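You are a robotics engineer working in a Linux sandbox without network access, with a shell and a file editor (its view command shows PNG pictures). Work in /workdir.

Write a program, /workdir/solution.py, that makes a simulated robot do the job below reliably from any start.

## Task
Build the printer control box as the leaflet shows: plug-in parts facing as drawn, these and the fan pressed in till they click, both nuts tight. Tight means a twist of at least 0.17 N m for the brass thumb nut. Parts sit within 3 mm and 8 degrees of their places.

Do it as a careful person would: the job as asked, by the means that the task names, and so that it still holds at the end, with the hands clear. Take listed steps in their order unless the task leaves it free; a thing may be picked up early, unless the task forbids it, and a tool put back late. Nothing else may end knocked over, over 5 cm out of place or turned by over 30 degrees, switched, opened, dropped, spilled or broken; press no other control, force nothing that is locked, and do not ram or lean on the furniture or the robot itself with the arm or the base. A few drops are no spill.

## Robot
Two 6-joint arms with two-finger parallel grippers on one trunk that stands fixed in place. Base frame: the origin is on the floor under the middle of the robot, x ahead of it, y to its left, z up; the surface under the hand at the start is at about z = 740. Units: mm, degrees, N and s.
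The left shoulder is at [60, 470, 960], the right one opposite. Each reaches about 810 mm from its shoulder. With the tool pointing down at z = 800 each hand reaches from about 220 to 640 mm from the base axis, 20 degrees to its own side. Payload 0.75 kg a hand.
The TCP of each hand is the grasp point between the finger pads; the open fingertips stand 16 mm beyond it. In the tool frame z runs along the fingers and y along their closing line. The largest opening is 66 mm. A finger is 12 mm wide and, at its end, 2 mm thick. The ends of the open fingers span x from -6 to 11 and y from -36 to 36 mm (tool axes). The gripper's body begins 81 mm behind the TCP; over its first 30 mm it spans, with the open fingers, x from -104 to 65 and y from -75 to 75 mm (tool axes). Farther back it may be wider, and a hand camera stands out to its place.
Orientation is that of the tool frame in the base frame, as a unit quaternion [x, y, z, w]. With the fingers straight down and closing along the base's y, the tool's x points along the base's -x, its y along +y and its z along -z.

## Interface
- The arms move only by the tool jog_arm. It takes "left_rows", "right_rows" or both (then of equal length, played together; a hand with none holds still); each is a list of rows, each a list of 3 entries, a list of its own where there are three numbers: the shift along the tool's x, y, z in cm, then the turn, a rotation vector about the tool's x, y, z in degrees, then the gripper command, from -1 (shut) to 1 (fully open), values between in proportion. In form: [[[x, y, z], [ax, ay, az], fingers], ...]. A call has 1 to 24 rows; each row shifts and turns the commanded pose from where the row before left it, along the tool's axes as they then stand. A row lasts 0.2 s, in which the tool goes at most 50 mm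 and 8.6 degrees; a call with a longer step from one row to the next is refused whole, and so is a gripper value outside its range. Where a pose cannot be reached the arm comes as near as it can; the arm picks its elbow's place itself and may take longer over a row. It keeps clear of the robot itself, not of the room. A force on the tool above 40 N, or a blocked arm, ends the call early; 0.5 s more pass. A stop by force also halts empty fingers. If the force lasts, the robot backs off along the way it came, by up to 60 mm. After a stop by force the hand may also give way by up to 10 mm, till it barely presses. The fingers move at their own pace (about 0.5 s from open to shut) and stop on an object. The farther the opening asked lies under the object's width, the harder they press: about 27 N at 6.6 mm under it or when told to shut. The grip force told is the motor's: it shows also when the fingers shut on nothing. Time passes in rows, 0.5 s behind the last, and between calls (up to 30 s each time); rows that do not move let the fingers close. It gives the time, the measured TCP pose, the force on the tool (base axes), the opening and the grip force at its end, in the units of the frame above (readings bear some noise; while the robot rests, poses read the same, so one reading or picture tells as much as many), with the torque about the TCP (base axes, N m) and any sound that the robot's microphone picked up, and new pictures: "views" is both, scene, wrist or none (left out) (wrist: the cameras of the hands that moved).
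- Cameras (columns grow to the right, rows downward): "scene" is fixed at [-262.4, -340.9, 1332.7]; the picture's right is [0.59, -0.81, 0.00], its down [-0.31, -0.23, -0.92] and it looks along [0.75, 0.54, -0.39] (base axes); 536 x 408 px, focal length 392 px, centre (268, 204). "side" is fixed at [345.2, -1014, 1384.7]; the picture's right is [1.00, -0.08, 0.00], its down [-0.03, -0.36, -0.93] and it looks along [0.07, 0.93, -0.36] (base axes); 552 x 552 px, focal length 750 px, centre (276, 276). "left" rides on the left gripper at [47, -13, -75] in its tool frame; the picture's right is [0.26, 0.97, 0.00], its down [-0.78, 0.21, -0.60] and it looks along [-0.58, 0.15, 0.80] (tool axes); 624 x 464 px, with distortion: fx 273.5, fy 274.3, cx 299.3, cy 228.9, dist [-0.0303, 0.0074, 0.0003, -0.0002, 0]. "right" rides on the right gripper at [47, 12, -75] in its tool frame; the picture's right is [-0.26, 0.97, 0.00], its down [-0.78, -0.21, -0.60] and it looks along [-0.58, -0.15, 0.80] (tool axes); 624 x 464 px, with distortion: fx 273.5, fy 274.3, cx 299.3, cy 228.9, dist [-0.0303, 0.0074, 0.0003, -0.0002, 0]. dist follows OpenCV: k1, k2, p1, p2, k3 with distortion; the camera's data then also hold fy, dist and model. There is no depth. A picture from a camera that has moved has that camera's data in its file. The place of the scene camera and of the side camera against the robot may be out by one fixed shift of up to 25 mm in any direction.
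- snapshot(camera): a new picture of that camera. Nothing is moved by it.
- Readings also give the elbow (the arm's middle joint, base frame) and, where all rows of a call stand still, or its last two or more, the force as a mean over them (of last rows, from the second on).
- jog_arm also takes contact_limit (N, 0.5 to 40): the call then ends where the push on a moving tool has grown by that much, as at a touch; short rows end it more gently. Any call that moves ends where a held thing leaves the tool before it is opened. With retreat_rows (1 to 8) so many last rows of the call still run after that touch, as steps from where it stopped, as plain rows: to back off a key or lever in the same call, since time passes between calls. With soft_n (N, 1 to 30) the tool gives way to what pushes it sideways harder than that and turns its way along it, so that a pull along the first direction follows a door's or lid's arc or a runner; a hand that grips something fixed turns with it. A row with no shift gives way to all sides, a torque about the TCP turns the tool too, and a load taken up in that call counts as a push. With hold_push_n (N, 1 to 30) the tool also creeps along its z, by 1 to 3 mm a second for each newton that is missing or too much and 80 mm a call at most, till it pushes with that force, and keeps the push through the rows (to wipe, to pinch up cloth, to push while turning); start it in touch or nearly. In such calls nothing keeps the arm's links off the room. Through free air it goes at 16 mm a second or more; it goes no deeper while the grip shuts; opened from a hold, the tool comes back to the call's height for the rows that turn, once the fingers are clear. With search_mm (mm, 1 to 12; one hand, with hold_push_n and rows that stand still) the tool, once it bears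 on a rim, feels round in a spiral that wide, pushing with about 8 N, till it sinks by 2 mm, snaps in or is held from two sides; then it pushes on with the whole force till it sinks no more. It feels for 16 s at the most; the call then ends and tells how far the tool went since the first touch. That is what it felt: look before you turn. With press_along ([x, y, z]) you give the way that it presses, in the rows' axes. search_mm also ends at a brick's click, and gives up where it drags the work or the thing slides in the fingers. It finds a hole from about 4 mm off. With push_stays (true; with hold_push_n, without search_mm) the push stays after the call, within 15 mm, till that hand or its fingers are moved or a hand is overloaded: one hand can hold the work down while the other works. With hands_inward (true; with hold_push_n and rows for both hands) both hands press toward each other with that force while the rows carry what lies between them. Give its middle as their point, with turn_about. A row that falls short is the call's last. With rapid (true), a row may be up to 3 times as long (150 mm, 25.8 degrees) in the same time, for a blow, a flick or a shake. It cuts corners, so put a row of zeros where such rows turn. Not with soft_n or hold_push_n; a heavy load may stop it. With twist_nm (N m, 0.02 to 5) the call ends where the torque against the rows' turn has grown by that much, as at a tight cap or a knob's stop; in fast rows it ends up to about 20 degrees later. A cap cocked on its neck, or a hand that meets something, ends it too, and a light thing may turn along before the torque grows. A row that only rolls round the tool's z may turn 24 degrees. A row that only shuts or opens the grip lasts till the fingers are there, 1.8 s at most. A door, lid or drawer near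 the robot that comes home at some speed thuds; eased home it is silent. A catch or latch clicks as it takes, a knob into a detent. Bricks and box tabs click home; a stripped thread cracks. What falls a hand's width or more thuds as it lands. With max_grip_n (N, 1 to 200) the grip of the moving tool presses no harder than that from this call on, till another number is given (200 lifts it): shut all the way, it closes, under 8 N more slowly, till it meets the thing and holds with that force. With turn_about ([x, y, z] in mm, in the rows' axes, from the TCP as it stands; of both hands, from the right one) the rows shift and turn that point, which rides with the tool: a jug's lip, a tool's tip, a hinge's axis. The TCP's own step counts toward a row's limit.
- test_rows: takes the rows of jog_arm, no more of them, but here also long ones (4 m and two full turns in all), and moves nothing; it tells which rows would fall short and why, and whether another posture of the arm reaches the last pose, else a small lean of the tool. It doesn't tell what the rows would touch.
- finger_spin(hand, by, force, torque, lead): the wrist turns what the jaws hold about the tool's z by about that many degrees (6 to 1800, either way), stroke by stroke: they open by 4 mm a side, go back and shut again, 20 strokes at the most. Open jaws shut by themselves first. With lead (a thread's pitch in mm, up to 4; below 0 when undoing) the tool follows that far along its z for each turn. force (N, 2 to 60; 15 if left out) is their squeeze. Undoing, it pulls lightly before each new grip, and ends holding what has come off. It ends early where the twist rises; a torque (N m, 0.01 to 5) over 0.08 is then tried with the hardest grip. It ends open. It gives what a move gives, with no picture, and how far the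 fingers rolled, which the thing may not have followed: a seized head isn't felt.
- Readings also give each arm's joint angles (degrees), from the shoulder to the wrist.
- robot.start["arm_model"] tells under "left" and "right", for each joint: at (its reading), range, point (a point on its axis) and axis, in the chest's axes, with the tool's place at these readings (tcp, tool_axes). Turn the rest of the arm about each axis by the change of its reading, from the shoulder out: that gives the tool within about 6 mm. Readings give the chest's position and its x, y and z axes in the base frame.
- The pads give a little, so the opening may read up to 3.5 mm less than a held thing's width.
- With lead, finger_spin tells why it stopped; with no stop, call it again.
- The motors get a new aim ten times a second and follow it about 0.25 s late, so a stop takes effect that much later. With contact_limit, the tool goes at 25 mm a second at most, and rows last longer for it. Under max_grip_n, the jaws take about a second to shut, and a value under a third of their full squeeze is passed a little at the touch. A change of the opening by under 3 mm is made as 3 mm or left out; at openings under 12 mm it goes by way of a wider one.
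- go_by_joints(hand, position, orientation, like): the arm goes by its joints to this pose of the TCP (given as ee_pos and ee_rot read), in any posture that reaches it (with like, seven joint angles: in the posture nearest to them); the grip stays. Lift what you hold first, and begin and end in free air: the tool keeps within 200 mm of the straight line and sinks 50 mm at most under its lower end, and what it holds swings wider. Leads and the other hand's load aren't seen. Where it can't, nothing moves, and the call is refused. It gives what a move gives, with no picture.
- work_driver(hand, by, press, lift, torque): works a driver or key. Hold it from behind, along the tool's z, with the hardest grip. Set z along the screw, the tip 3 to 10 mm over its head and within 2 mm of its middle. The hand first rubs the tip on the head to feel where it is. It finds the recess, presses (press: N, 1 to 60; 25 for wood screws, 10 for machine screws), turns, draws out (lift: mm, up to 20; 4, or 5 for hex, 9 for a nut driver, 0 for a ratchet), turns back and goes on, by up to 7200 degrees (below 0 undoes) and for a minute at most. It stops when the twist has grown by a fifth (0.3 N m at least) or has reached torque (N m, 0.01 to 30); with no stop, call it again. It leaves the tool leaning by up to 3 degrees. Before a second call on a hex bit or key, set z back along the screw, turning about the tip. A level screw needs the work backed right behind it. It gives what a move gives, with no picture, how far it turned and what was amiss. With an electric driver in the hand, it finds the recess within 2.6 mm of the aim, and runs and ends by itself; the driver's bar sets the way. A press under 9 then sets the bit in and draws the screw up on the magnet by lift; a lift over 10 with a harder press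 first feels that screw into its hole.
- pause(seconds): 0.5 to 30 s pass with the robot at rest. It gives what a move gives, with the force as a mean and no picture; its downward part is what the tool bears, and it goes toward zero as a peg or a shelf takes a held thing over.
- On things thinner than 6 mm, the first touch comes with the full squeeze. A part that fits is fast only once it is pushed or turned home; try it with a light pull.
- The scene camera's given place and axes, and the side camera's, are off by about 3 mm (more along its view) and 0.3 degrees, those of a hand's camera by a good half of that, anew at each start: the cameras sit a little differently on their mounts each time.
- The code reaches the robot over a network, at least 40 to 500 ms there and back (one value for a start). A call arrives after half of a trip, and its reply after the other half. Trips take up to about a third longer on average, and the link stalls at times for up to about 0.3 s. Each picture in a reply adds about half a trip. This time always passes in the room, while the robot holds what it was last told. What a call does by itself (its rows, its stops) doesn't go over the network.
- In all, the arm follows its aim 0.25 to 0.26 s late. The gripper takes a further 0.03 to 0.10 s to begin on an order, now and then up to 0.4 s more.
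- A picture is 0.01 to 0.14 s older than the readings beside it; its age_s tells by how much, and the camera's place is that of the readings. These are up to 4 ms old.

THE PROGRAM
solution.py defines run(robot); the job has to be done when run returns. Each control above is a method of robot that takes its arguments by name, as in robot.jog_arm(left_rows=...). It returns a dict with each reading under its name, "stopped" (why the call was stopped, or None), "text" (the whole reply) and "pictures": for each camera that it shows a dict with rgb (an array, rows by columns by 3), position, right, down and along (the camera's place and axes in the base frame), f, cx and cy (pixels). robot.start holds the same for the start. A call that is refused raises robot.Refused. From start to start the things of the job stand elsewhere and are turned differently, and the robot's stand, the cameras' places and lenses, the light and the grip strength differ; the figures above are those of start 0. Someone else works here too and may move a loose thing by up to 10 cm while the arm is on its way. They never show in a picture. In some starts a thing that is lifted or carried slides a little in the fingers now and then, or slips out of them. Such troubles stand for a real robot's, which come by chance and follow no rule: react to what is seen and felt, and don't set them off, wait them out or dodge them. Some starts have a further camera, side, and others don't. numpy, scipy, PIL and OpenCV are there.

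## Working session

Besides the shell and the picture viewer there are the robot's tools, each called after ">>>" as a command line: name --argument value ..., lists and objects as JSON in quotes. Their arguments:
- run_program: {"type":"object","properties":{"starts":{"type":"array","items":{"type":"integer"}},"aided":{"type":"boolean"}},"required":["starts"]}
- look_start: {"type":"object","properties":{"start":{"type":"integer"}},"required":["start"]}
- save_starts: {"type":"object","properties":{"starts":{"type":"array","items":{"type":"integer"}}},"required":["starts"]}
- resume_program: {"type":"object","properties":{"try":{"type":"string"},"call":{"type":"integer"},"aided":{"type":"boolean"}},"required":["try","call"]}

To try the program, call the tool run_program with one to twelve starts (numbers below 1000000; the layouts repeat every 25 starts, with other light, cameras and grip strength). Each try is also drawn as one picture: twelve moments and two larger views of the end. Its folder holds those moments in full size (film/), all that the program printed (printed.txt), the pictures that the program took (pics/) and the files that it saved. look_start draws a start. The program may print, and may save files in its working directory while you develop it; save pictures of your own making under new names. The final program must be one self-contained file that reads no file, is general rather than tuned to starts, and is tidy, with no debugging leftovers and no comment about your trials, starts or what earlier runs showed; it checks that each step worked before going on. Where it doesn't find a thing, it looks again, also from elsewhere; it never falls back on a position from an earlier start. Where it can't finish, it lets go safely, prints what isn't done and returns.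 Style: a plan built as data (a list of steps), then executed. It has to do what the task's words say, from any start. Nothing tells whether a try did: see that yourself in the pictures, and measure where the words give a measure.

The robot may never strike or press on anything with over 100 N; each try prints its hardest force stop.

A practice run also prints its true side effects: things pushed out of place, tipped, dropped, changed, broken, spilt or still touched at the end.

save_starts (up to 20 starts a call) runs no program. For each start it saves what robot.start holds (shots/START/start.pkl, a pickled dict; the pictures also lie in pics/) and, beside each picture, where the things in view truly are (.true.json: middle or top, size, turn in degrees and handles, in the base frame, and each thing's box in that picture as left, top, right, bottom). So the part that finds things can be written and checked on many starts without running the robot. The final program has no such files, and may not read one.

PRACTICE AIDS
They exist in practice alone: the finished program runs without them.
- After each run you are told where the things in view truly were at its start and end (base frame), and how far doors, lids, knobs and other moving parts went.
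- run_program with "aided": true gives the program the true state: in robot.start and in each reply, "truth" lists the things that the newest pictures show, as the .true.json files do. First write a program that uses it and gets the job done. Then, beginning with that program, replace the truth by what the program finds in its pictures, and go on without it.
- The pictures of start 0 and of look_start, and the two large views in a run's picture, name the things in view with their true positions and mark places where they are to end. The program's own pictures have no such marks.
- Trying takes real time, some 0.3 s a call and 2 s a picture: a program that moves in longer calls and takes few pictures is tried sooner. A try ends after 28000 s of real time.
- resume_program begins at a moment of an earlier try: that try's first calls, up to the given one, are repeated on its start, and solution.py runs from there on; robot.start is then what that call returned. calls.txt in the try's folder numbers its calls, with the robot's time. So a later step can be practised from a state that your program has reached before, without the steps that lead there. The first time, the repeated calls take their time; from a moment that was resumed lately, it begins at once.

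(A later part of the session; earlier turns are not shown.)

```bash
cd /workdir && cp -r src /tmp/src_022; python3 sm.py '022_*'; tail -12 runs/022_start10/log.txt | cut -c1-700
```

```text
## 022_start3
#209 s2 main w1 e1.2 e1.2 #271TRB:left hand met something on its way; w1 #322TRB:main board slipped out of fingers; w1 e7.1
#378 s3 driver w2 w1 e-2.0 r0.0 r0.0 e-1.5 r-0.2 r-0.2 snap e3.7
#808 s7 radio w1 SLID e-0.9 snap
#1533 s15 nut w2 #1554STOP:the held thing left the tool; the comma #1554TRB:right arm was stopped on its way; SLID #1568TRB:nut slipped out of fingers; w1 w3 w2 w1 e4.8 [#1942 47min]
## 022_start5
#752 s9 blue w2 w1 #809TRB:blue fuse was not where it had been; w1 w3 w2 w1 e-0.0 r4.0 snap
#1218 s12 hood w1 e2.0 e1.9 e13.8 [#1762 39min]
## 022_start6
#669 s7 radio w1 SLID e0.2 snap
#878 s10 green w2 w1 SLID e1.3 snap
#1081 s12 hood w1 #1104STOP:the held thing left the tool; the comma #1104TRB:right arm was stopped on its way; SLID #1112TRB:hood slipped out of fingers; w1 e13.0
#1422 s15 nut w2 #1443STOP:the held thing left the tool; the comma #1443TRB:right arm was stopped on its way; SLID #1457TRB:nut slipped out of fingers; w3 w2 #1513STOP:the held thing left the tool; the comma #1513TRB:right arm was stopped on its way; SLID #1527TRB:nut slipped out of fingers; w2 w1 e4.8
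#1831 s17 fan w2 SLID w1 e5.9 snap [#1934 47min]
## 022_start7
#644 s9 blue w2 w1 SLID #704TRB:blue fuse lay askew in fingers; w2 w1 e0.6 r4.2 snap pht [#1590 44min]
## 022_start8
#213 s2 main w1 SLID e7.2
#816 s9 blue w2 #834TRB:blue fuse was not gripped; w2 #856TRB:blue fuse was not where it had been; w2 w1 e-2.4 r4.7 snap
#1203 s12 hood w1 SLID e13.9 [#1700 38min]
## 022_start10
#425 s5 driver w2 #440TRB:driver was not gripped; w2 w1 e4.6 snap
#524 s6 driver w3 #541TRB:driver was not where it had been; w2 w1 e3.3 snap pht
#781 s9 blue w2 #799TRB:blue fuse was not where it had been; w2 w1 e1.7 snap pht
 [#1649 35min]
## 022_start25
#631 s8 red w2 w2 #684STOP:the held thing left the tool; the comma w2 w1 e-0.2 r4.1 snap [#1687 40min]
## 022_start27
#827 s9 blue w2 w2 w2 w2 w2 w2 #1038TRB:blue fuse could not be turned right way up; w2 w2 w2 w2 w1 e-3.5 r4.0 snap [#1901 40min]
## 022_start29
#507 s6 driver w2 w1 e4.0 #613STOP:force snap pht
#918 s10 green w3 w2 REF w1 e1.8 snap [#1663 37min]
## 022_start36
#484 s5 driver w2 SLID w1 e-0.3 snap
#720 s8 red w2 SLID w1 e-0.9 r2.8 snap pht
#829 s9 blue w2 w1 #881TRB:blue fuse was not where it had been; w3 w2 w2 w1 e-0.1 r6.9 snap [#1811 40min]
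#1635 sink 6.00 [0.5 0.6 8.1] 2.50
#1636 sink 4.50 [0.8 -0.4 6.4] 13.20
#1637 sink 3.00 [0.8 -0.7 6.2] 4.30
#1639 entered fan 2.80 true [1. 0. 6.9] yaw-90 tilt3 case[349, 62]-89
#1640 pressed 6 [-0.3 -0.9 0.7] [1.7, 2.7, 11.5] False
#1641 pressed 9 [0. -0.8 0. ] [0.8, 2.4, 15.5] False
#1642 !! ['heard: snap']
#1642 pressed 12 [0.1 0. -1.6] [6.0, 8.1, 20.3] True
#1649 released True [1. 0. -0.] yaw-91 tilt0 case[349, 62]-89
#1649 == STEP 18 slide the box back to its place
#1649 real 2080.42 cpu 101.09
```

```bash
cd /workdir && wc src/*.py && cat mk.sh && cat src/i_planner.py
```

```text
   131    567   4389 src/a_geom.py
   336   2160  18450 src/b_vision.py
   114    823   5496 src/c_models.py
    65    378   3413 src/d_camera.py
   142    841   7284 src/e_arm.py
    87    392   3177 src/f_bench.py
   136    849   6944 src/g_hand.py
   442   2910  24985 src/h_finder.py
   214   1733  12791 src/i_planner.py
   450   2673  22938 src/j_builder.py
    54    273   2331 src/k_plan.py
  2171  13599 112198 total
#!/bin/bash
# mk.sh [experiment file] : development build ; mk.sh final : final build
cd /workdir
if [ "$1" = final ]; then cat src/*.py | grep -v '# dev$' > solution.py; else cat src/*.py $1 exp/dev.py > solution.py; fi
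python3 -m py_compile solution.py


# ---------------------------------------------------------------- choosing grasps

PINCH = np.array([3.9, 0.0, 12.0])
STEEPEST_LEAN = 55.0
HOVER = 28.0

# Where a thing can be pinched: heading of the closing line, point between the fingers, width, cost and widest lean.
Pinch = namedtuple("Pinch", "closing point width cost lean", defaults=(0, 180))
FUSE_PINCHES = [Pinch(90, (0, 0, 14), 19), Pinch(0, (0, 0, 14), 5, 0.5)]
PINCHES = {
    "case": [Pinch(90, (0, -56, 10), 3)],
    "main board": [Pinch(90, (0, 0, 10), 14), Pinch(0, (0, 0, 10), 26, 0.3)],
    "hood": [Pinch(0, (0, 0, 39), 46.6), Pinch(90, (0, 0, 39), 46.6)],
    "driver": [Pinch(90, (0, 2.75, 18.2), 13.5, 0, 15), Pinch(0, (0, 2.75, 18.2), 13.8, 0.2, 15),
               Pinch(90, (0, 0, 11.8), 21, 1), Pinch(0, (0, 1, 11.8), 15, 1.3)],
    "radio": [Pinch(0, (0, 0, 17), 21), Pinch(90, (0, 0, 28), 1.7, 2)],
    "red fuse": FUSE_PINCHES,
    "blue fuse": FUSE_PINCHES,
    "green plug": [Pinch(90, (0, 0, 14.5), 12), Pinch(0, (0, 0, 14.5), 21)],
    "orange plug": [Pinch(90, (0, 0, 14.5), 12), Pinch(0, (0, 0, 14.5), 12)],
    "nut": [Pinch(closing, (0, 0, 8), 23.6) for closing in range(15, 180, 30)],
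    "fan": [Pinch(0, (0, 0, 16), 40), Pinch(90, (0, 0, 16), 40)],
}
# The tilts about x and y in which a part stays when it is set down on its way, each with a cost.
RESTS = {
    "driver": {(0, 0): 0, (0, 95): 0.5, (0, -95): 0.5, (-94, 0): 0.5, (123, 0): 0.5, (180, 0): 1},
    "radio": {(0, 0): 5, (90, 0): 1, (-90, 0): 1},
    "red fuse": {(0, 0): 7, (0, 90): 0.5, (0, -90): 0.5},
    "blue fuse": {(0, 0): 7, (0, 90): 0.5, (0, -90): 0.5},
    "green plug": {(0, 0): 0, (90, 0): 0.5, (-90, 0): 0.5, (0, 90): 1, (0, -90): 1},
    "orange plug": {(0, 0): 0, (90, 0): 0.5, (-90, 0): 0.5, (0, 90): 0.5, (0, -90): 0.5},
    "nut": {(0, 0): 0, (90, 0): 3, (-90, 0): 3},
    "fan": {(0, 0): 0, (90, 0): 1, (-90, 0): 1, (0, 90): 1, (0, -90): 1},
}
# The tilts from which a part that is let go rights itself.
SELF_RIGHTING = {"driver": [(0, 7), (0, -7), (15, 0), (28, 0), (-15, 0)],
                 "green plug": [(7, 0), (-7, 0), (0, 20), (0, -20)], "orange plug": [(7, 0), (-7, 0), (0, 9), (0, -9)]}
Way = namedtuple("Way", "hand grasp opening width start goal rest")


@functools.lru_cache(maxsize=None)
def grasps(kind):
    """Tool poses in a thing's frame, with the width that each grips and its cost."""
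    pinch = PINCH * (kind != "nut", 1, 1)
    table = [(pose(point) @ turn(z=closing - 90) @ turn(y=lean) @ DOWN @ turn(z=side) @ pose(-pinch), width, cost)
             for closing, point, width, cost, widest in PINCHES[kind]
             for lean in range(-widest, widest + 1, 5) for side in (0, 180)]
    return [np.array(column) for column in zip(*table)]


def rough_grasps(thing):
    """The same for grips from above across any two sides or corners, in which the thing may turn as they shut."""
    table = []
    for yaw in range(0, 360, 10):
        axes = inverse(thing.T) @ turn(z=yaw)
        corners = carry(inverse(axes), thing.shape.corners)
        middle, width = (corners.min(0) + corners.max(0)) / 2, np.ptp(corners[:, 1])
        table += [(axes @ pose(middle) @ shift(along) @ turn(y=lean) @ DOWN @ pose(-PINCH), width, (width + abs(along)) / 2)
                  for along in (-4, 0, 4) for lean in (-25, 0, 25)]
    return [np.array(column) for column in zip(*table)]


def lean_of(tools):
    return angle(tools[..., :3, 2], -UP)


def way_out(tool):
    """The direction nearest to upward in which open fingers slide off what lies between them."""
    return unit(UP - tool[:3, 1] * tool[2, 1])


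def posture_costs(hand, tools):
    """What it costs to work with the tool at each of these poses; infinite where the arm cannot."""
    spare, lean = spare_range(hand.chain.solve(tools)), lean_of(tools)
    corners = np.concatenate([box("black", *spans)[1] for spans in GRIPPER_BLOCKS])
    lowest = (tools[..., 2, :3] @ corners.T).min(-1) + tools[..., 2, 3]
    possible = (spare > 2) & (lean < STEEPEST_LEAN) & (lowest > BENCH + 4) & hand.reaches(shift(z=HOVER + 10) @ tools)
    return np.where(possible, (lean / 45) ** 2 + 0.15 * np.maximum(10 - spare, 0), np.inf)


def seating_costs(hand, kind, tools):
    """A part is best built in with the tool upright and the camera above it; a nut only so."""
    sight = angle(tools[..., :3, :3] @ (hand.camera.mount[:3, 3] - PINCH), UP)
    costs = (lean_of(tools) / 30) ** 2 + np.maximum(sight - 40, 0) / 10
    return np.where(lean_of(tools) < (4 if kind == "nut" else 90), costs, np.inf)


class Planner:
    """Chooses the hand and the grasp that take a thing to its goal, at once or by way of a rest."""

    def __init__(self, bench, hands):
        self.bench, self.hands = bench, hands

    def room(self, thing, T, tool, opening):
        """The least spare room round the hand at this pose, with the thing at T."""
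        points, needs = hand_points(round(opening))
        points = carry(tool, points)
        room = np.minimum(self.bench.room(points, [thing]), thing.shape.distance(carry(inverse(T), points), FAR) + 1)
        return (room - needs).min()

    def fit_in(self, thing, T, grasp, width):
        """How the fingers get round a thing at T: cost, the grasp raised off the ground, and the opening."""
        tool, options = T @ grasp, [(np.inf, grasp, width)]
        out = way_out(tool)
        lowest_tip = carry(tool, [(-1, 0, 16.6), (8.8, 0, 16.6)]) @ out
        depth = (carry(T, thing.shape.corners) @ out).max() - lowest_tip.min()
        for play, cost in ((11, 0), (6, 1)):
            for rise in np.arange(0, min(depth - 3, 7), 0.75):
                if self.room(thing, T, pose(rise * out) @ tool, width + play) > 0:
                    room = min(self.room(thing, T, pose((rise + up) * out) @ tool, width + play) for up in (3.5, 12))
                    above = min(self.room(thing, T, pose(up * out) @ tool, width + play) for up in (24, 36))
                    if min(room, above) > 0:
                        options.append((cost + max(3 - room, 0) + 0.7 * max(6 - above, 0) + 0.1 * rise,
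                                        inverse(T) @ pose(rise * out) @ tool, width + play))
                    break
            if options[-1][0] < 1:
                break
        return min(options, key=lambda option: option[0])

    def free_spots(self, thing, near, keep_off=None):
        """Level places with room all round, on the bench or on a flat top, that lie near these points."""
        cells, spots, rooms = GROUND[::3, ::3].reshape(-1, 2), [], []
        tops = [(board, 8) for board in self.bench.all("module board", "hood board")]
        tops += [(hood, 33) for hood in self.bench.all("hood") if hood.seat is not None]
        radius = thing.shape.half.max() + 4
        ring = prism("black", 0, 0, [0], 1)[1]
        for top, height in [(None, 0)] + tops:
            inside = top.covers(cells, -radius) if top else cells[:, 0] > self.bench.front + 60
            points = np.c_[cells, np.full(len(cells), top.T[2, 3] + height if top else BENCH)][inside]
            points = points[np.min([norm(points - point) for point in near], axis=0) < 260]
            clear = [self.bench.room((points[:, None] + reach * ring + 3 * UP).reshape(-1, 3), [thing]).reshape(-1, 12).min(1) > 1
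                     for reach in radius * np.array([0.4, 0.8, 1.2, 1.6, 2.0, 2.4])]
            spots.append(points)
            rooms.append(np.cumprod(clear, axis=0).sum(0))
        spots, rooms = np.concatenate(spots), np.concatenate(rooms)
        usable = (rooms >= 3) & (keep_off.shape.distance(spots, FAR) > radius + 10 if keep_off else True)
        spots, rooms, chosen = spots[usable], rooms[usable], []
        stretches = [np.maximum(norm(spots[:, :2] - hand.chain.shoulder[:2]) - 560, 0) for hand in self.hands]
        for point, stretch in itertools.product(near, stretches + [np.maximum(*stretches)]):
            chosen.append(np.argmin(norm(spots - point) + 3 * stretch - 30 * rooms))
        return spots[sorted(set(chosen))]

    def rests(self, thing, spots):
        """How a part can be set down at these places: its pose when let go, its pose at rest, and a cost."""
        def standing(tilt):
            T = turn(*tilt) @ pose(-thing.shape.middle)
            return shift(z=-carry(T, thing.shape.corners)[:, 2].min()) @ T

        choices = [(standing(tilt), standing(tilt), cost) for tilt, cost in RESTS.get(thing.kind, {}).items()]
        choices += [(standing(tilt), pose(), 1.0) for tilt in SELF_RIGHTING.get(thing.kind, [])]
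        places = [pose(spot) @ turn(z=yaw) for spot in spots for yaw in range(0, 360, 30)]
        return [(place @ let_go, place @ at_rest, 1.5 + cost + norm(place[:3, 3] - thing.middle) / 400)
                for place in places for let_go, at_rest, cost in choices]

    def let_go_cost(self, thing, T, grasp, width):
        low, high = (self.room(thing, T, shift(z=up) @ T @ grasp, width + 5) for up in (0.5, 4))
        return max(3 - high, 0) if low > 0 else np.inf

    def reach_down(self, tools, opening):
        """The hand, and the one of these tool poses, that is easiest to work in and has room above it."""
        points, needs = hand_points(opening)
        costs = np.array([posture_costs(hand, tools) + seating_costs(hand, None, tools)
                          + norm(tools[:, :3, 3] - hand.chain.shoulder) / 300 for hand in self.hands])
        for h, k in zip(*np.unravel_index(np.argsort(costs, axis=None), costs.shape)):
            if costs[h, k] < np.inf and (self.bench.room(carry(shift(z=2) @ tools[k], points)) > needs).all():
                return self.hands[h], tools[k]
        raise Trouble("no hand reaches into the box there")

    def way(self, thing, goals, keep_off=None, rough=False):
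        """The first move of the cheapest chain that takes a thing to one of the goals, or with none, to any rest.

        A stop is the thing's pose, a goal or a rest; it has a pose of arrival and one of departure. A grasp's
        room at a pose is worked out only once the cheapest chain passes there.
        """
        tools, widths, own_costs = rough_grasps(thing) if rough else grasps(thing.kind)
        stops = [(thing.T, thing.T, np.inf)] + [(goal, goal, 0) for goal in goals]
        stops += self.rests(thing, self.free_spots(thing, [stop[0][:3, 3] for stop in stops[:2]], keep_off))
        arrivals, departures, stays = (np.array(column) for column in zip(*stops))
        poses, index = np.unique(np.r_[arrivals, departures].round(6), axis=0, return_inverse=True)
        come, go = index.reshape(2, -1)
        ends = np.arange(len(goals) or len(stops) - 1) + 1
        costs = np.array([posture_costs(hand, poses[:, None] @ tools) for hand in self.hands]) + own_costs / 2
        costs[:, go[0]] += sum(3 * (angle(tools[:, :3, 0], tried[:3, 0]) < 20) for tried in thing.tried)
        if goals:
            costs[:, come[ends]] += [seating_costs(hand, thing.kind, arrivals[ends, None] @ tools) for hand in self.hands]
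        checked = {}
        while True:
            values, onward = np.full(len(stops), np.inf), []
            for _ in range(4):
                values[ends] = 0
                onward.append(costs[:, come] + (stays + values)[:, None])
                values = (costs + onward[-1].min(1, keepdims=True)).min((0, 2))[go]
            if values[0] == np.inf:
                raise NoWay("no hand could get a grip on the %s" % thing.kind)
            chain, here = [], 0
            while here not in ends:
                totals = onward.pop()
                h, k = np.unravel_index((costs[:, go[here]] + totals.min(1)).argmin(), costs[:, 0].shape)
                chain.append((h, k, here, totals[h, :, k].argmin()))
                here = chain[-1][3]
            unchecked = {(one, k) for _, k, a, b in chain for one in (go[a], come[b])} - set(checked)
            if not unchecked:
                h, k, _, stop = chain[0]
                log('way', thing.kind, int(angle(thing.T[:3, 2], UP)), values[0], [(self.hands[h].name, int(widths[k]), int(lean_of(departures[a] @ tools[k])), int(lean_of(arrivals[b] @ tools[k])), arrivals[b, :3, 3].astype(int).tolist(), int(angle(arrivals[b, :3, 2], UP))) for h, k, a, b in chain], len(checked))  # dev
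                return Way(self.hands[h], *checked[go[0], k][1:], widths[k], thing.T, arrivals[stop],
                           None if goals and stop in ends else departures[stop])
            for one, k in unchecked:
                if goals and one in come[ends]:
                    checked[one, k] = [self.let_go_cost(thing, poses[one], tools[k], widths[k])]
                else:
                    checked[one, k] = self.fit_in(thing, poses[one], tools[k], widths[k])
                costs[:, one, k] += checked[one, k][0]
```

```bash
cd /workdir && cat src/j_builder.py src/k_plan.py
```

```text
# ---------------------------------------------------------------- handling the things

IN_HAND = spread((1.2, 0.3, 0.4), (1.5, 3, 1.5))
SLID_IN_HAND = spread((3, 0.3, 3), (1.5, 5, 1.5))
BOX_DRIFT = spread((1.5, 1.5, 0.3), (0.1, 0.1, 0.6))
# How far above its seat each thing first meets what takes it.
LEAD_IN = {"main board": 8, "hood": 14, "nut": 5, "fan": 9}
# Where to feel for an opening, along the tool's x and y.
FEELERS = [(0, 0), (1, 0), (-1, 0), (0, 0.9), (0, -0.9), (0, 0), (2.1, 0), (-2.1, 0)]
# The twists tried on a nut, in N m: the later ones are for a grip that slips before the first is reached.
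NUT_TORQUES = (0.3, 0.3, 0.26, 0.26, 0.22, 0.22, 0.2, 0.2)
THREAD_PITCH = 1.0
ON_NUT = shift(z=21.5) @ DOWN
ROLL_RANGE = 160.0
# While it is filled, the middle of the case stands this far behind the bench's front edge, and this far from the robot.
FROM_EDGE, FROM_ROBOT = 68.0, 345.0
# The main board tips when it is pressed behind the line through its two rear pegs.
TIPPING_LINE = np.array(PEGS[:2])


def shown(fit):
    """Whether a picture bears a fit out; glare may wash the colours out and leave the edges."""
    return fit.edges > 0.36 and fit.edges + 2 * fit.colours > 1.2


class Builder:
    def __init__(self, robot):
        self.robot, self.bench = robot, Bench()
        self.hands = [Hand(robot, name, self.bench) for name in ("left", "right")]
        self.case_home = None
        self.finder, self.planner = Finder(self.bench, self.hands), Planner(self.bench, self.hands)

    @property
    def case(self):
        return self.bench.one("case")

    @property
    def box_top(self):
        return max((thing for thing in self.bench.box() if thing.kind in BIG), key=lambda thing: thing.seat[2, 3])

    def see(self, hand, thing, T, covariance):
        """Where a loose thing is, seen from where the hand stands; None if it is not near T."""
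        near = [other for other in self.bench.all(*SMALL) if other is not thing and norm(other.middle - thing.middle) < 60]
        view = hand.view(hand.shoot()).past(near, 1)
        fit = view.fit_closely(thing.shape, T, covariance, (14, 9, 5, 3, 2, 2))
        seen = Thing(thing.kind, fit.T)
        miss = np.r_[seen.middle - carry(T, thing.shape.middle), gap(T, fit.T)[3:]]
        log('see', thing.kind, fit.edges, fit.colours, miss, self.bench.rise_to_rest(seen))  # dev
        dump('see', hand, thing, fit)  # dev
        if thing.kind == "nut":
            miss[3:] = angle(T[:3, 2], fit.T[:3, 2]), 180 * (neck_evidence(fit.T, [view]) < -0.08), 0
        if not shown(fit) or norm(miss[:3]) > 10 or norm(miss[3:]) > 14:
            return None
        # How far away a small part is shows as much in the level that it lies on as in its size.
        rise, sight = self.bench.rise_to_rest(seen), seen.middle - view.camera[:3, 3]
        resting = thing.kind in SMALL and thing.seat is None and -3 < rise < 6
        return pose(resting * rise / 2 * sight / sight[2]) @ fit.T

    def take_hold(self, thing, way):
        """Brings the fingers round a thing, looking twice on the way, and shuts them."""
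        hand, T = self.finder.call(way.hand), thing.T
        out = way_out(T @ way.grasp)
        hand.set_jaws(min(way.opening + 14, FULL_OPENING))
        hover = next(pose(rise * out) for rise in HOVER + np.arange(0, 19, 6)
                     if rise > HOVER + 15 or hand.leeway(pose(rise * out) @ T @ way.grasp) > 8)
        hand.move(hover @ T @ way.grasp)
        for height, covariance in ((10, spread((3, 3, 2), (2, 2, 5))), (0, spread((1.5, 1.5, 1), (1, 1, 3)))):
            T = self.see(hand, thing, T, covariance)
            if T is None:
                hand.line(pose(HOVER * out) @ hand.tool)
                self.finder.find_again(thing)
                raise Trouble("the %s was not where it had been" % thing.kind)
            if height:
                thing.tried.append(way.grasp)
                hand.set_jaws(way.opening)
                if norm(gap(hand.tool, hover @ T @ way.grasp)[:2]) > 4:
                    hand.reach(hover @ T @ way.grasp, 3)
            hand.reach(pose(height * out) @ T @ way.grasp, 1.2 if height else 0.7)
        hand.set_jaws(0)
        thing.T, self.finder.shots = T, []
        log('grip', way.width, hand.opening)  # dev
        if not (way.width - 4.5 if way.rest is None else way.width / 2 - 1) < hand.opening < way.width + 2:
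            self.release(hand, way.opening)
            raise Trouble("the %s was not gripped" % thing.kind)
        hand.held, hand.way, hand.grip = thing, way, inverse(way.grasp)
        hand.grip[[0, 2], 3] = (inverse(hand.tool) @ T)[[0, 2], 3]
        return hand

    def release(self, hand, opening):
        hand.relax()
        if hand.held:
            hand.held.T = hand.tool @ hand.grip
        hand.set_jaws(opening)
        hand.held = None
        for rise in (7, HOVER - 7):
            hand.step(pose(rise * way_out(hand.tool)) @ hand.tool)

    def see_in_hand(self, hand, anew=False):
        """Measures how the held thing sits in the fingers, anew or if it has slid; gives the picture."""
        view, thing = hand.view(hand.shoot()), hand.held
        thing.T, view.aloft = hand.tool @ hand.grip, True
        pivot = carry(hand.tool, PINCH) - thing.T[:3, 3]
        near, slid = (view.fit_closely(thing.shape, thing.T, about(turned(covariance, hand.tool), pivot), reaches)
                      for covariance, reaches in ((IN_HAND, (8, 5, 3, 2, 2)), (SLID_IN_HAND, (16, 12, 8, 5, 3, 2, 2))))
        fit = slid if slid.edges > near.edges + 0.15 * anew else near
        kept = view.fit(thing.shape, thing.T, spread(0.1, 0.1), (2,)).edges
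        moved = anew or kept < min(0.35 * hand.grip_edges, 0.45 * fit.edges)
        log('in hand', 'NEW' if anew else 'SLID' if moved else '', kept, fit.edges, fit.colours, gap(hand.grip, inverse(hand.tool) @ fit.T) if moved else '', hand.opening)  # dev
        dump('hand', hand, thing, fit if moved else Fit(thing.T, None))  # dev
        if hand.opening < 0.4 * hand.way.width - 1 or (hand.opening < 1 and fit.colours < 0.5):
            hand.held = None
            self.finder.find_again(thing)
            raise Trouble("the %s slipped out of the fingers" % thing.kind)
        hand.grip_edges = fit.edges if moved else kept
        if moved:
            hand.grip, thing.T, hand.askew = inverse(hand.tool) @ fit.T, fit.T, fit.edges < 0.42
        return view

    def fit_box(self, view, covariance, covers):
        """The fit of the uppermost big thing in the case, or None if too little of it shows."""
        top = self.box_top
        view = view.past([part for part in self.bench.box() if part.kind in SMALL and part.seat[2, 3] >= top.seat[2, 3]]
                         + [*covers], 6)
        shape = SHAPES["slotted hood"] if top.kind == "hood" else top.shape
        coarse = view.fit(top.shape, top.T, covariance, (14, 9, 5, 3)).T
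        fits = [view.fit(shape, top.T, covariance, reaches, start) for reaches, start in (
            ((3, 2, 2), coarse), ((9, 5, 3, 2, 2), None), ((2, 2, 2), None))]
        return max(fits, key=lambda fit: fit.edges) if view.share(top.shape, top.T) > 0.15 else None

    def see_box(self, hand, view, covariance, covers=()):
        """Measures where the case stands."""
        fit = self.fit_box(view, covariance, covers)
        if fit:
            log('box', self.box_top.kind, fit.edges, fit.colours, gap(self.box_top.T, fit.T))  # dev
            dump('box', hand, self.box_top, fit)  # dev
            if fit.edges < 0.33 or fit.colours < 0.5:
                raise Trouble("the case was not where it had been")
            self.bench.move_box(fit.T @ inverse(self.box_top.seat))

    def pick_up(self, thing, way):
        hand = self.take_hold(thing, way)
        for rise in (6, 22):
            hand.step(shift(z=rise) @ hand.tool)
        self.see_in_hand(hand, anew=True)
        return hand

    def set_down(self, hand, goal, rest):
        """Lets the held thing go at `goal`, and looks whether it has come to rest as expected."""
        thing = hand.held
        hand.move(shift(z=15) @ goal @ inverse(hand.grip))
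        self.see_in_hand(hand)
        tool = goal @ inverse(hand.grip)
        with contextlib.suppress(Trouble):
            hand.reach(shift(z=4) @ tool, 1.5)
            hand.sink(tool, np.arange(2, -7, -1.2))
        self.release(hand, hand.way.width + 12)
        T = self.see(hand, thing, rest, spread(3, 5))
        thing.T = rest if T is None else T
        self.finder.settle(thing)
        if T is None:
            self.finder.find_again(thing)

    def move_aside(self, thing, keep_off):
        try:
            way = self.planner.way(thing, [], keep_off)
        except NoWay:
            way = self.planner.way(thing, [], keep_off, rough=True)
        self.set_down(self.pick_up(thing, way), way.goal, way.rest)

    def choose(self, kind, goals):
        """A loose thing of this kind and its way to the goals; a part that is hemmed in is freed first."""
        for _ in range(3):
            if not self.bench.loose(kind):
                self.finder.find_parts(kind)
            things = sorted(self.bench.loose(kind), key=lambda thing: (
                angle(thing.T[:3, 2], UP) + 100 * len(thing.tried) + norm(gap(thing.T, goals[0])[:3]) / 10))
            if not things:
                raise Trouble("no %s was found" % kind)
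            for thing in things:
                with contextlib.suppress(NoWay):
                    return thing, self.planner.way(thing, goals)
            if not any(self.make_room(thing) for thing in things):
                self.finder.find_again(things[0])
        raise Trouble("no hand could get a grip on the %s" % kind)

    def make_room(self, thing):
        """Moves a part to a free spot, or else the nearest part beside it; tells whether either could be."""
        for part in sorted(self.bench.loose(*SMALL), key=lambda part: norm(part.middle - thing.middle)):
            if norm(part.middle - thing.middle) < 55:
                with contextlib.suppress(NoWay):
                    self.move_aside(part, obstacle(thing.middle + box("black", 60, 60, 60)[1]))
                    return True
        return False

    def bring(self, kind, seat):
        """Gets a loose thing of this kind into a hand that can build it in; gives the hand and the seat it is held for."""
        for _ in range(6):
            case = levelled(self.case.T, BENCH)
            self.bench.move_box(case)
            thing, way = self.choose(kind, [case @ seat @ turn(z=yaw) for yaw in range(0, 360, SYMMETRY.get(kind, 360))])
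            if kind in BIG:
                # A big thing will hide the case, which is therefore measured beforehand in the same posture.
                self.hover(way.hand, shift(z=17) @ way.goal @ way.grasp)
            hand = self.pick_up(thing, way)
            if way.rest is None:
                return hand, inverse(case) @ way.goal
            self.set_down(hand, way.goal, way.rest)
            thing.tried.clear()
        raise Trouble("the %s could not be turned the right way up" % kind)

    def hover(self, hand, tool):
        """Measures the box from above a tool pose in it, and gives that pose as it then stands."""
        in_case = inverse(self.case.T) @ tool
        self.finder.call(hand).jaws = FULL_OPENING
        hand.move(shift(z=HOVER) @ tool)
        self.see_box(hand, hand.view(hand.shoot()), spread(5, 1.5))
        return self.case.T @ in_case

    def enter(self, hand, seat, went_in):
        """Lines the held thing up over its seat and feels round there till `went_in` says so; gives the tool's goal."""
        def aim():
            tool = self.case.T @ seat @ inverse(hand.grip)
            if hand.askew or not hand.reaches(tool, -2.5):
                raise Trouble("the %s lay askew in the fingers" % thing.kind)
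            return tool

        thing = hand.held
        rim = LEAD_IN.get(thing.kind, SOCKET_DEPTH)
        hand.move(shift(z=rim + 22) @ aim())
        self.see_box(hand, self.see_in_hand(hand), spread(5, 1.5), [thing])
        for feeler in np.array(FEELERS) * (1 if thing.kind in SMALL else 2.5):
            hand.reach(shift(z=rim + 6) @ aim(), 1.5)
            self.see_box(hand, self.see_in_hand(hand), BOX_DRIFT, [thing])
            tool = shift(*(unit(hand.tool[:2, :2].T).T @ feeler)) @ aim()
            hand.reach(shift(z=rim + 2) @ tool, 0.6)
            log('feeler', feeler)  # dev
            if went_in(hand, tool, rim):
                thing.seat = seat
                return tool
        raise Trouble("the %s did not go in" % thing.kind)

    def drops_on(self, hand, tool, rim):
        """Lowers a thing that goes on without force, and lifts it again if it is held up."""
        height = hand.sink(tool, np.arange(rim, -1.5, -1.5), 4)
        hand.shoot(); log('entered', hand.held.kind, rim - height, 'true', true_gap(hand.held, inverse(self.case.T) @ tool @ hand.grip, self.case))  # dev
        if height > 3:
            hand.step(shift(z=5) @ hand.tool)
        return height <= 3

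    def catches(self, hand, tool, rim):
        """Lowers and presses a push fit. In doubt it is lifted a little: a socket that has caught it comes along."""
        hand.clicked = False
        depth = rim - hand.sink(tool, np.arange(rim, rim - 6.5, -1.5), 3.5)
        hand.shoot(); log('entered', hand.held.kind, depth, 'true', true_gap(hand.held, inverse(self.case.T) @ tool @ hand.grip, self.case))  # dev
        hand.press_till_click(tool, 28 if depth > 0.4 else 14, 1.8)
        if hand.clicked or depth > 1.2:
            return True
        hand.relax()
        for lift in (4.5, 3):
            hand.step(shift(z=lift) @ hand.tool)
            fit = self.fit_box(hand.view(hand.shoot()), spread((1.5, 1.5, 3), (3, 3, 1)), [hand.held])
            rise = carry(fit.T @ inverse(self.box_top.T), hand.held.T[:3, 3])[2] - hand.held.T[2, 3] if fit else 0
            log('rose', rise, fit and fit.edges)  # dev
            if rise > 1.5:
                hand.sink(tool, np.arange(rim, rim - 6.5, -1.5), 3.5)
                hand.press_till_click(tool, 28, 1.8)
                return True
        return False

    def confirm(self, hand, thing):
        """Checks by a picture that a thing is on its seat; gives how far above that it seems to stand."""
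        hand.set_jaws(FULL_OPENING)
        view = hand.view(hand.shoot())
        seat, thing.seat = thing.seat, None
        with contextlib.suppress(Trouble):
            self.see_box(hand, view, spread(3, 1), [thing])
        T = self.case.T @ seat
        fit = view.fit_closely(thing.shape, T, spread((0.7, 0.7, 3), 4), (12, 8, 5, 3, 2, 2))
        miss = gap(T, fit.T)
        log('confirm', thing.kind, fit.edges, fit.colours, miss, 'true', true_gap(thing, seat, self.case))  # dev
        dump('seat', hand, thing, fit)  # dev
        if not (shown(fit) and norm(miss[:2]) < 4 and -4 < miss[2] < 6.5 and norm(miss[3:5]) < (15 if thing.kind in SMALL else 2.5)):
            self.finder.find_again(thing)
            raise Trouble("the %s was not on its seat" % thing.kind)
        thing.T, thing.seat = T, seat
        return miss[2]

    def slide_box(self, handle, offset):
        """Slides the case over the bench, holding it by this part."""
        self.bench.move_box(levelled(self.case.T, BENCH))
        way = self.planner.way(handle, [pose(offset) @ handle.T])
        hand = self.take_hold(handle, way)
        hand.line(pose(offset) @ hand.tool)
        self.release(hand, way.opening + 8)
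        self.bench.move_box(handle.T @ inverse(handle.seat))
        self.find_box()

    def find_box(self):
        top = self.box_top
        self.finder.find_again(top)
        self.bench.move_box(levelled(top.T @ inverse(top.seat), BENCH))

    # ------------------------------------------------------------ the steps

    def look_over_bench(self):
        self.bench.things.clear()
        self.finder.survey()
        self.case.seat, self.case_home = pose(), self.case.T[:3, 3]
        self.finder.find_parts(*SMALL)

    def draw_case_near(self):
        place = max(self.bench.front + FROM_EDGE, FROM_ROBOT)
        offset = np.r_[place - self.case.T[0, 3], 0, 0]
        corners = carry(self.case.T, self.case.shape.corners)
        lane = obstacle(np.r_[corners, corners + offset])
        for thing in self.bench.loose(*SMALL):
            if lane.shape.distance(carry(thing.T, thing.shape.corners), FAR).min() < 6:
                self.move_aside(thing, lane)
        self.slide_box(self.case, offset)
        if abs(self.case.T[0, 3] - place) > 20:
            raise Trouble("the case did not come along")

    def lay_on(self, kind, seat):
        hand, seat = self.bring(kind, seat)
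        thing = hand.held
        hand.sink(self.enter(hand, seat, self.drops_on), (-1, -2.5))
        self.release(hand, hand.way.width + 8)
        self.confirm(hand, thing)

    def plug_in(self, kind, seat):
        part = self.bench.built_in(kind, seat) or self.standing_in(kind, seat)
        if not part:
            hand, seat = self.bring(kind, seat)
            part = hand.held
            self.enter(hand, seat, self.catches)
            self.release(hand, hand.way.width + 6)
            part.clicked, part.T = hand.clicked, self.case.T @ seat
            hand.shoot(); log('released', part.clicked, true_gap(part, seat, self.case))  # dev
        if not part.clicked:
            self.press_home(part)

    def standing_in(self, kind, seat):
        """A part entered as loose that stands in the mouth of this socket, and is now entered as built in."""
        for part, yaw in itertools.product(self.bench.loose(kind), range(0, 360, SYMMETRY.get(kind, 360))):
            miss = gap(self.case.T @ seat @ turn(z=yaw), part.T)
            if norm(miss[:2]) < 3 and miss[2] < LEAD_IN.get(kind, SOCKET_DEPTH) - 1 and norm(miss[3:]) < 15:
                part.seat = seat @ turn(z=yaw)
                return part

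    def pressing_poses(self, part):
        """Tool poses with the fingertips on top of a seated part, and their opening.

        The fan is pressed on its frame. Where the main board would tip, one finger holds it down by its heat sink.
        """
        a = b = part.seat[:2, 3] + (0, 2 * (part.kind == "driver"))
        if part.kind == "fan":
            a, b = a - (18, 0), b + (18, 0)
        elif np.linalg.det(a - TIPPING_LINE) > 0 < a[0]:
            b = np.array([-4, -1])
        opening = max(round(norm(b - a)) - 2, 0)
        closing = heading(b - a) if opening else PINCHES[part.kind][0].closing
        top = self.case.T @ shift(*(a + b) / 2, part.seat[2, 3] + 2 * part.shape.half[2]) @ turn(z=closing - 90)
        return np.array([top @ turn(z=towards) @ turn(y=lean) @ turn(z=side - towards) @ DOWN @ pose(-FINGER_TIP)
                         for towards in range(0, 360, 180 if opening else 30)
                         for lean in range(0, 40, 5) for side in (0, 180)]), opening

    def press_home(self, part):
        """Presses with the fingertips on a part that stands in its socket, till it clicks."""
        tools, opening = self.pressing_poses(part)
        hand, tool = self.planner.reach_down(tools, opening)
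        tool = self.hover(hand, tool)
        hand.set_jaws(opening)
        hand.clicked = False
        rim = LEAD_IN.get(part.kind, SOCKET_DEPTH)
        hand.reach(shift(z=rim + 2) @ tool, 0.7)
        hand.sink(tool, np.arange(rim, -5, -1.5))
        hand.press_till_click(tool, 36, 4)
        height = hand.tool[2, 3] - tool[2, 3]
        self.release(hand, opening)
        part.clicked, part.presses = hand.clicked, part.presses + 1
        hand.shoot(); log('pressed home', part.clicked, height, true_gap(part, part.seat, self.case))  # dev
        if not part.clicked:
            if not -3.5 < height < rim - 1:
                self.finder.find_again(part)
                raise Trouble("the %s was not in its socket" % part.kind)
            self.confirm(hand, part)
            if part.presses < 3 or height > 0.7:
                raise Trouble("the %s did not click" % part.kind)

    def grip_nut(self, hand, nut, along):
        """Winds the open hand all the way back and shuts it on a nut, with the nut this far along the tool's x."""
        hand.relax()
        hand.set_jaws(38)
        hand.roll(-ROLL_RANGE, 22)
        for _ in range(3):
            T = self.see(hand, nut, nut.T, spread((3, 3, 1.5), (1, 1, 15)))
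            if T is None:
                raise Trouble("the nut was not seen on its stud")
            nut.T = T
            tool = pose(T[:3, 3]) @ turn(z=heading(-hand.tool[:3, 0])) @ ON_NUT @ shift(-along)
            if norm(gap(hand.tool, tool)[:3] * (1, 1, 0.6)) < 1.2:
                break
            hand.reach(tool, 0.7)
        hand.set_jaws(0)
        hand.press(hand.tool, 4)

    def screw_tight(self, seat):
        """Runs a nut down in long strokes, then twists it till it has twice withstood more than what is tight."""
        nut = self.bench.built_in("nut", seat)
        hand, tool = self.planner.reach_down(np.array([nut.T @ turn(z=yaw) @ ON_NUT for yaw in range(0, 360, 30)]), 38)
        hand.reach(shift(z=3) @ self.hover(hand, tool))
        for _ in range(9):
            self.grip_nut(hand, nut, 2.0)
            stroke, resisted = hand.roll(ROLL_RANGE, 6, twist_nm=0.12)
            nut.seat = seat @ shift(z=max(nut.seat[2, 3] - seat[2, 3] - THREAD_PITCH * stroke / 360, 0))
            log('stroke', stroke, hand.opening, hand.reply[hand.name + '_wrist_force'], 'true', true_gap(nut, seat, self.case))  # dev
            if resisted:
                break
        withstood = 0
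        for torque in NUT_TORQUES:
            if withstood < 2:
                self.grip_nut(hand, nut, FINGER_TIP[0])
                withstood += hand.twist(torque)
                log('twisted', torque, withstood, hand.joints[5])  # dev
        self.release(hand, 38)
        if self.confirm(hand, nut) + nut.seat[2, 3] - seat[2, 3] > 3 or withstood < 2:
            raise Trouble("the nut did not come tight on the hood")

    def put_box_back(self):
        self.slide_box(self.box_top, (self.case_home - self.case.T[:3, 3]) * (1, 1, 0))
        if norm(self.case_home - self.case.T[:3, 3]) > 30:
            raise Trouble("the box did not come along")

    def clear_hands(self):
        for hand in self.hands:
            if hand.held and hand.held.seat is None:
                self.see_in_hand(hand)
                self.set_down(hand, hand.way.start, hand.way.start)
            elif hand.held or hand.leeway(hand.tool) < 5:
                self.release(hand, min(hand.opening + 12, FULL_OPENING))
        for hand in self.hands:
            hand.park()

    def recover(self):
        """Gets ready for a new attempt: nothing in the hands, and the case's place known."""
        self.clear_hands()
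        if self.bench.box():
            self.find_box()


# ---------------------------------------------------------------- the plan

Step = namedtuple("Step", "words action details")
ATTEMPTS = 8
BOARD_SEAT = shift(z=13.6)
HOOD_SEAT = shift(z=16)
HOOD_TOP = HOOD_SEAT @ shift(z=33)
THREAD_START = shift(z=6)
PLUG_INS = [("driver", "X"), ("driver", "Y"), ("driver", "Z"), ("driver", "E"), ("radio", "RADIO"),
            ("red fuse", "10A"), ("blue fuse", "15A"), ("green plug", "POWER"), ("orange plug", "HEAT")]
NUTS = [(side, HOOD_TOP @ shift(*post)) for side, post in zip(("left", "right"), POSTS)]
PLAN = [
    Step("look over the bench", Builder.look_over_bench, ()),
    Step("draw the case within reach", Builder.draw_case_near, ()),
    Step("lay the main board on its pins", Builder.lay_on, ("main board", BOARD_SEAT)),
    *[Step("plug the %s into socket %s" % (kind, name), Builder.plug_in, (kind, BOARD_SEAT @ shift(*SOCKETS[name][1:3])))
      for kind, name in PLUG_INS],
    Step("put the hood on", Builder.lay_on, ("hood", HOOD_SEAT)),
    *[step for side, seat in NUTS for step in (
        Step("set a nut on the %s stud" % side, Builder.lay_on, ("nut", seat @ THREAD_START)),
        Step("screw the %s nut tight" % side, Builder.screw_tight, (seat,)))],
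    Step("press the fan into the hood", Builder.plug_in, ("fan", HOOD_TOP)),
    Step("slide the box back to its place", Builder.put_box_back, ()),
    Step("take the hands clear", Builder.clear_hands, ()),
]


def carry_out(builder, step):
    """Tries a step till its checks pass; gives None, or what went wrong last."""
    trouble = None
    for _ in range(ATTEMPTS):
        try:
            if trouble:
                builder.recover()
            return step.action(builder, *step.details)
        except (Trouble, builder.robot.Refused) as error:
            log('TROUBLE', error)  # dev
            trouble = str(error)
    return trouble


def run(robot):
    builder = Builder(robot)
    for number, step in enumerate(PLAN):
        if skip(builder, number): continue  # dev
        trouble = carry_out(builder, step)
        if trouble:
            carry_out(builder, PLAN[-1])
            print("Stopped, as %s. Not done: %s." % (trouble, "; ".join(left.words for left in PLAN[number:-1])))
            if 2 < number < 12: continue  # dev
            return
    print("The control box is built.")
```

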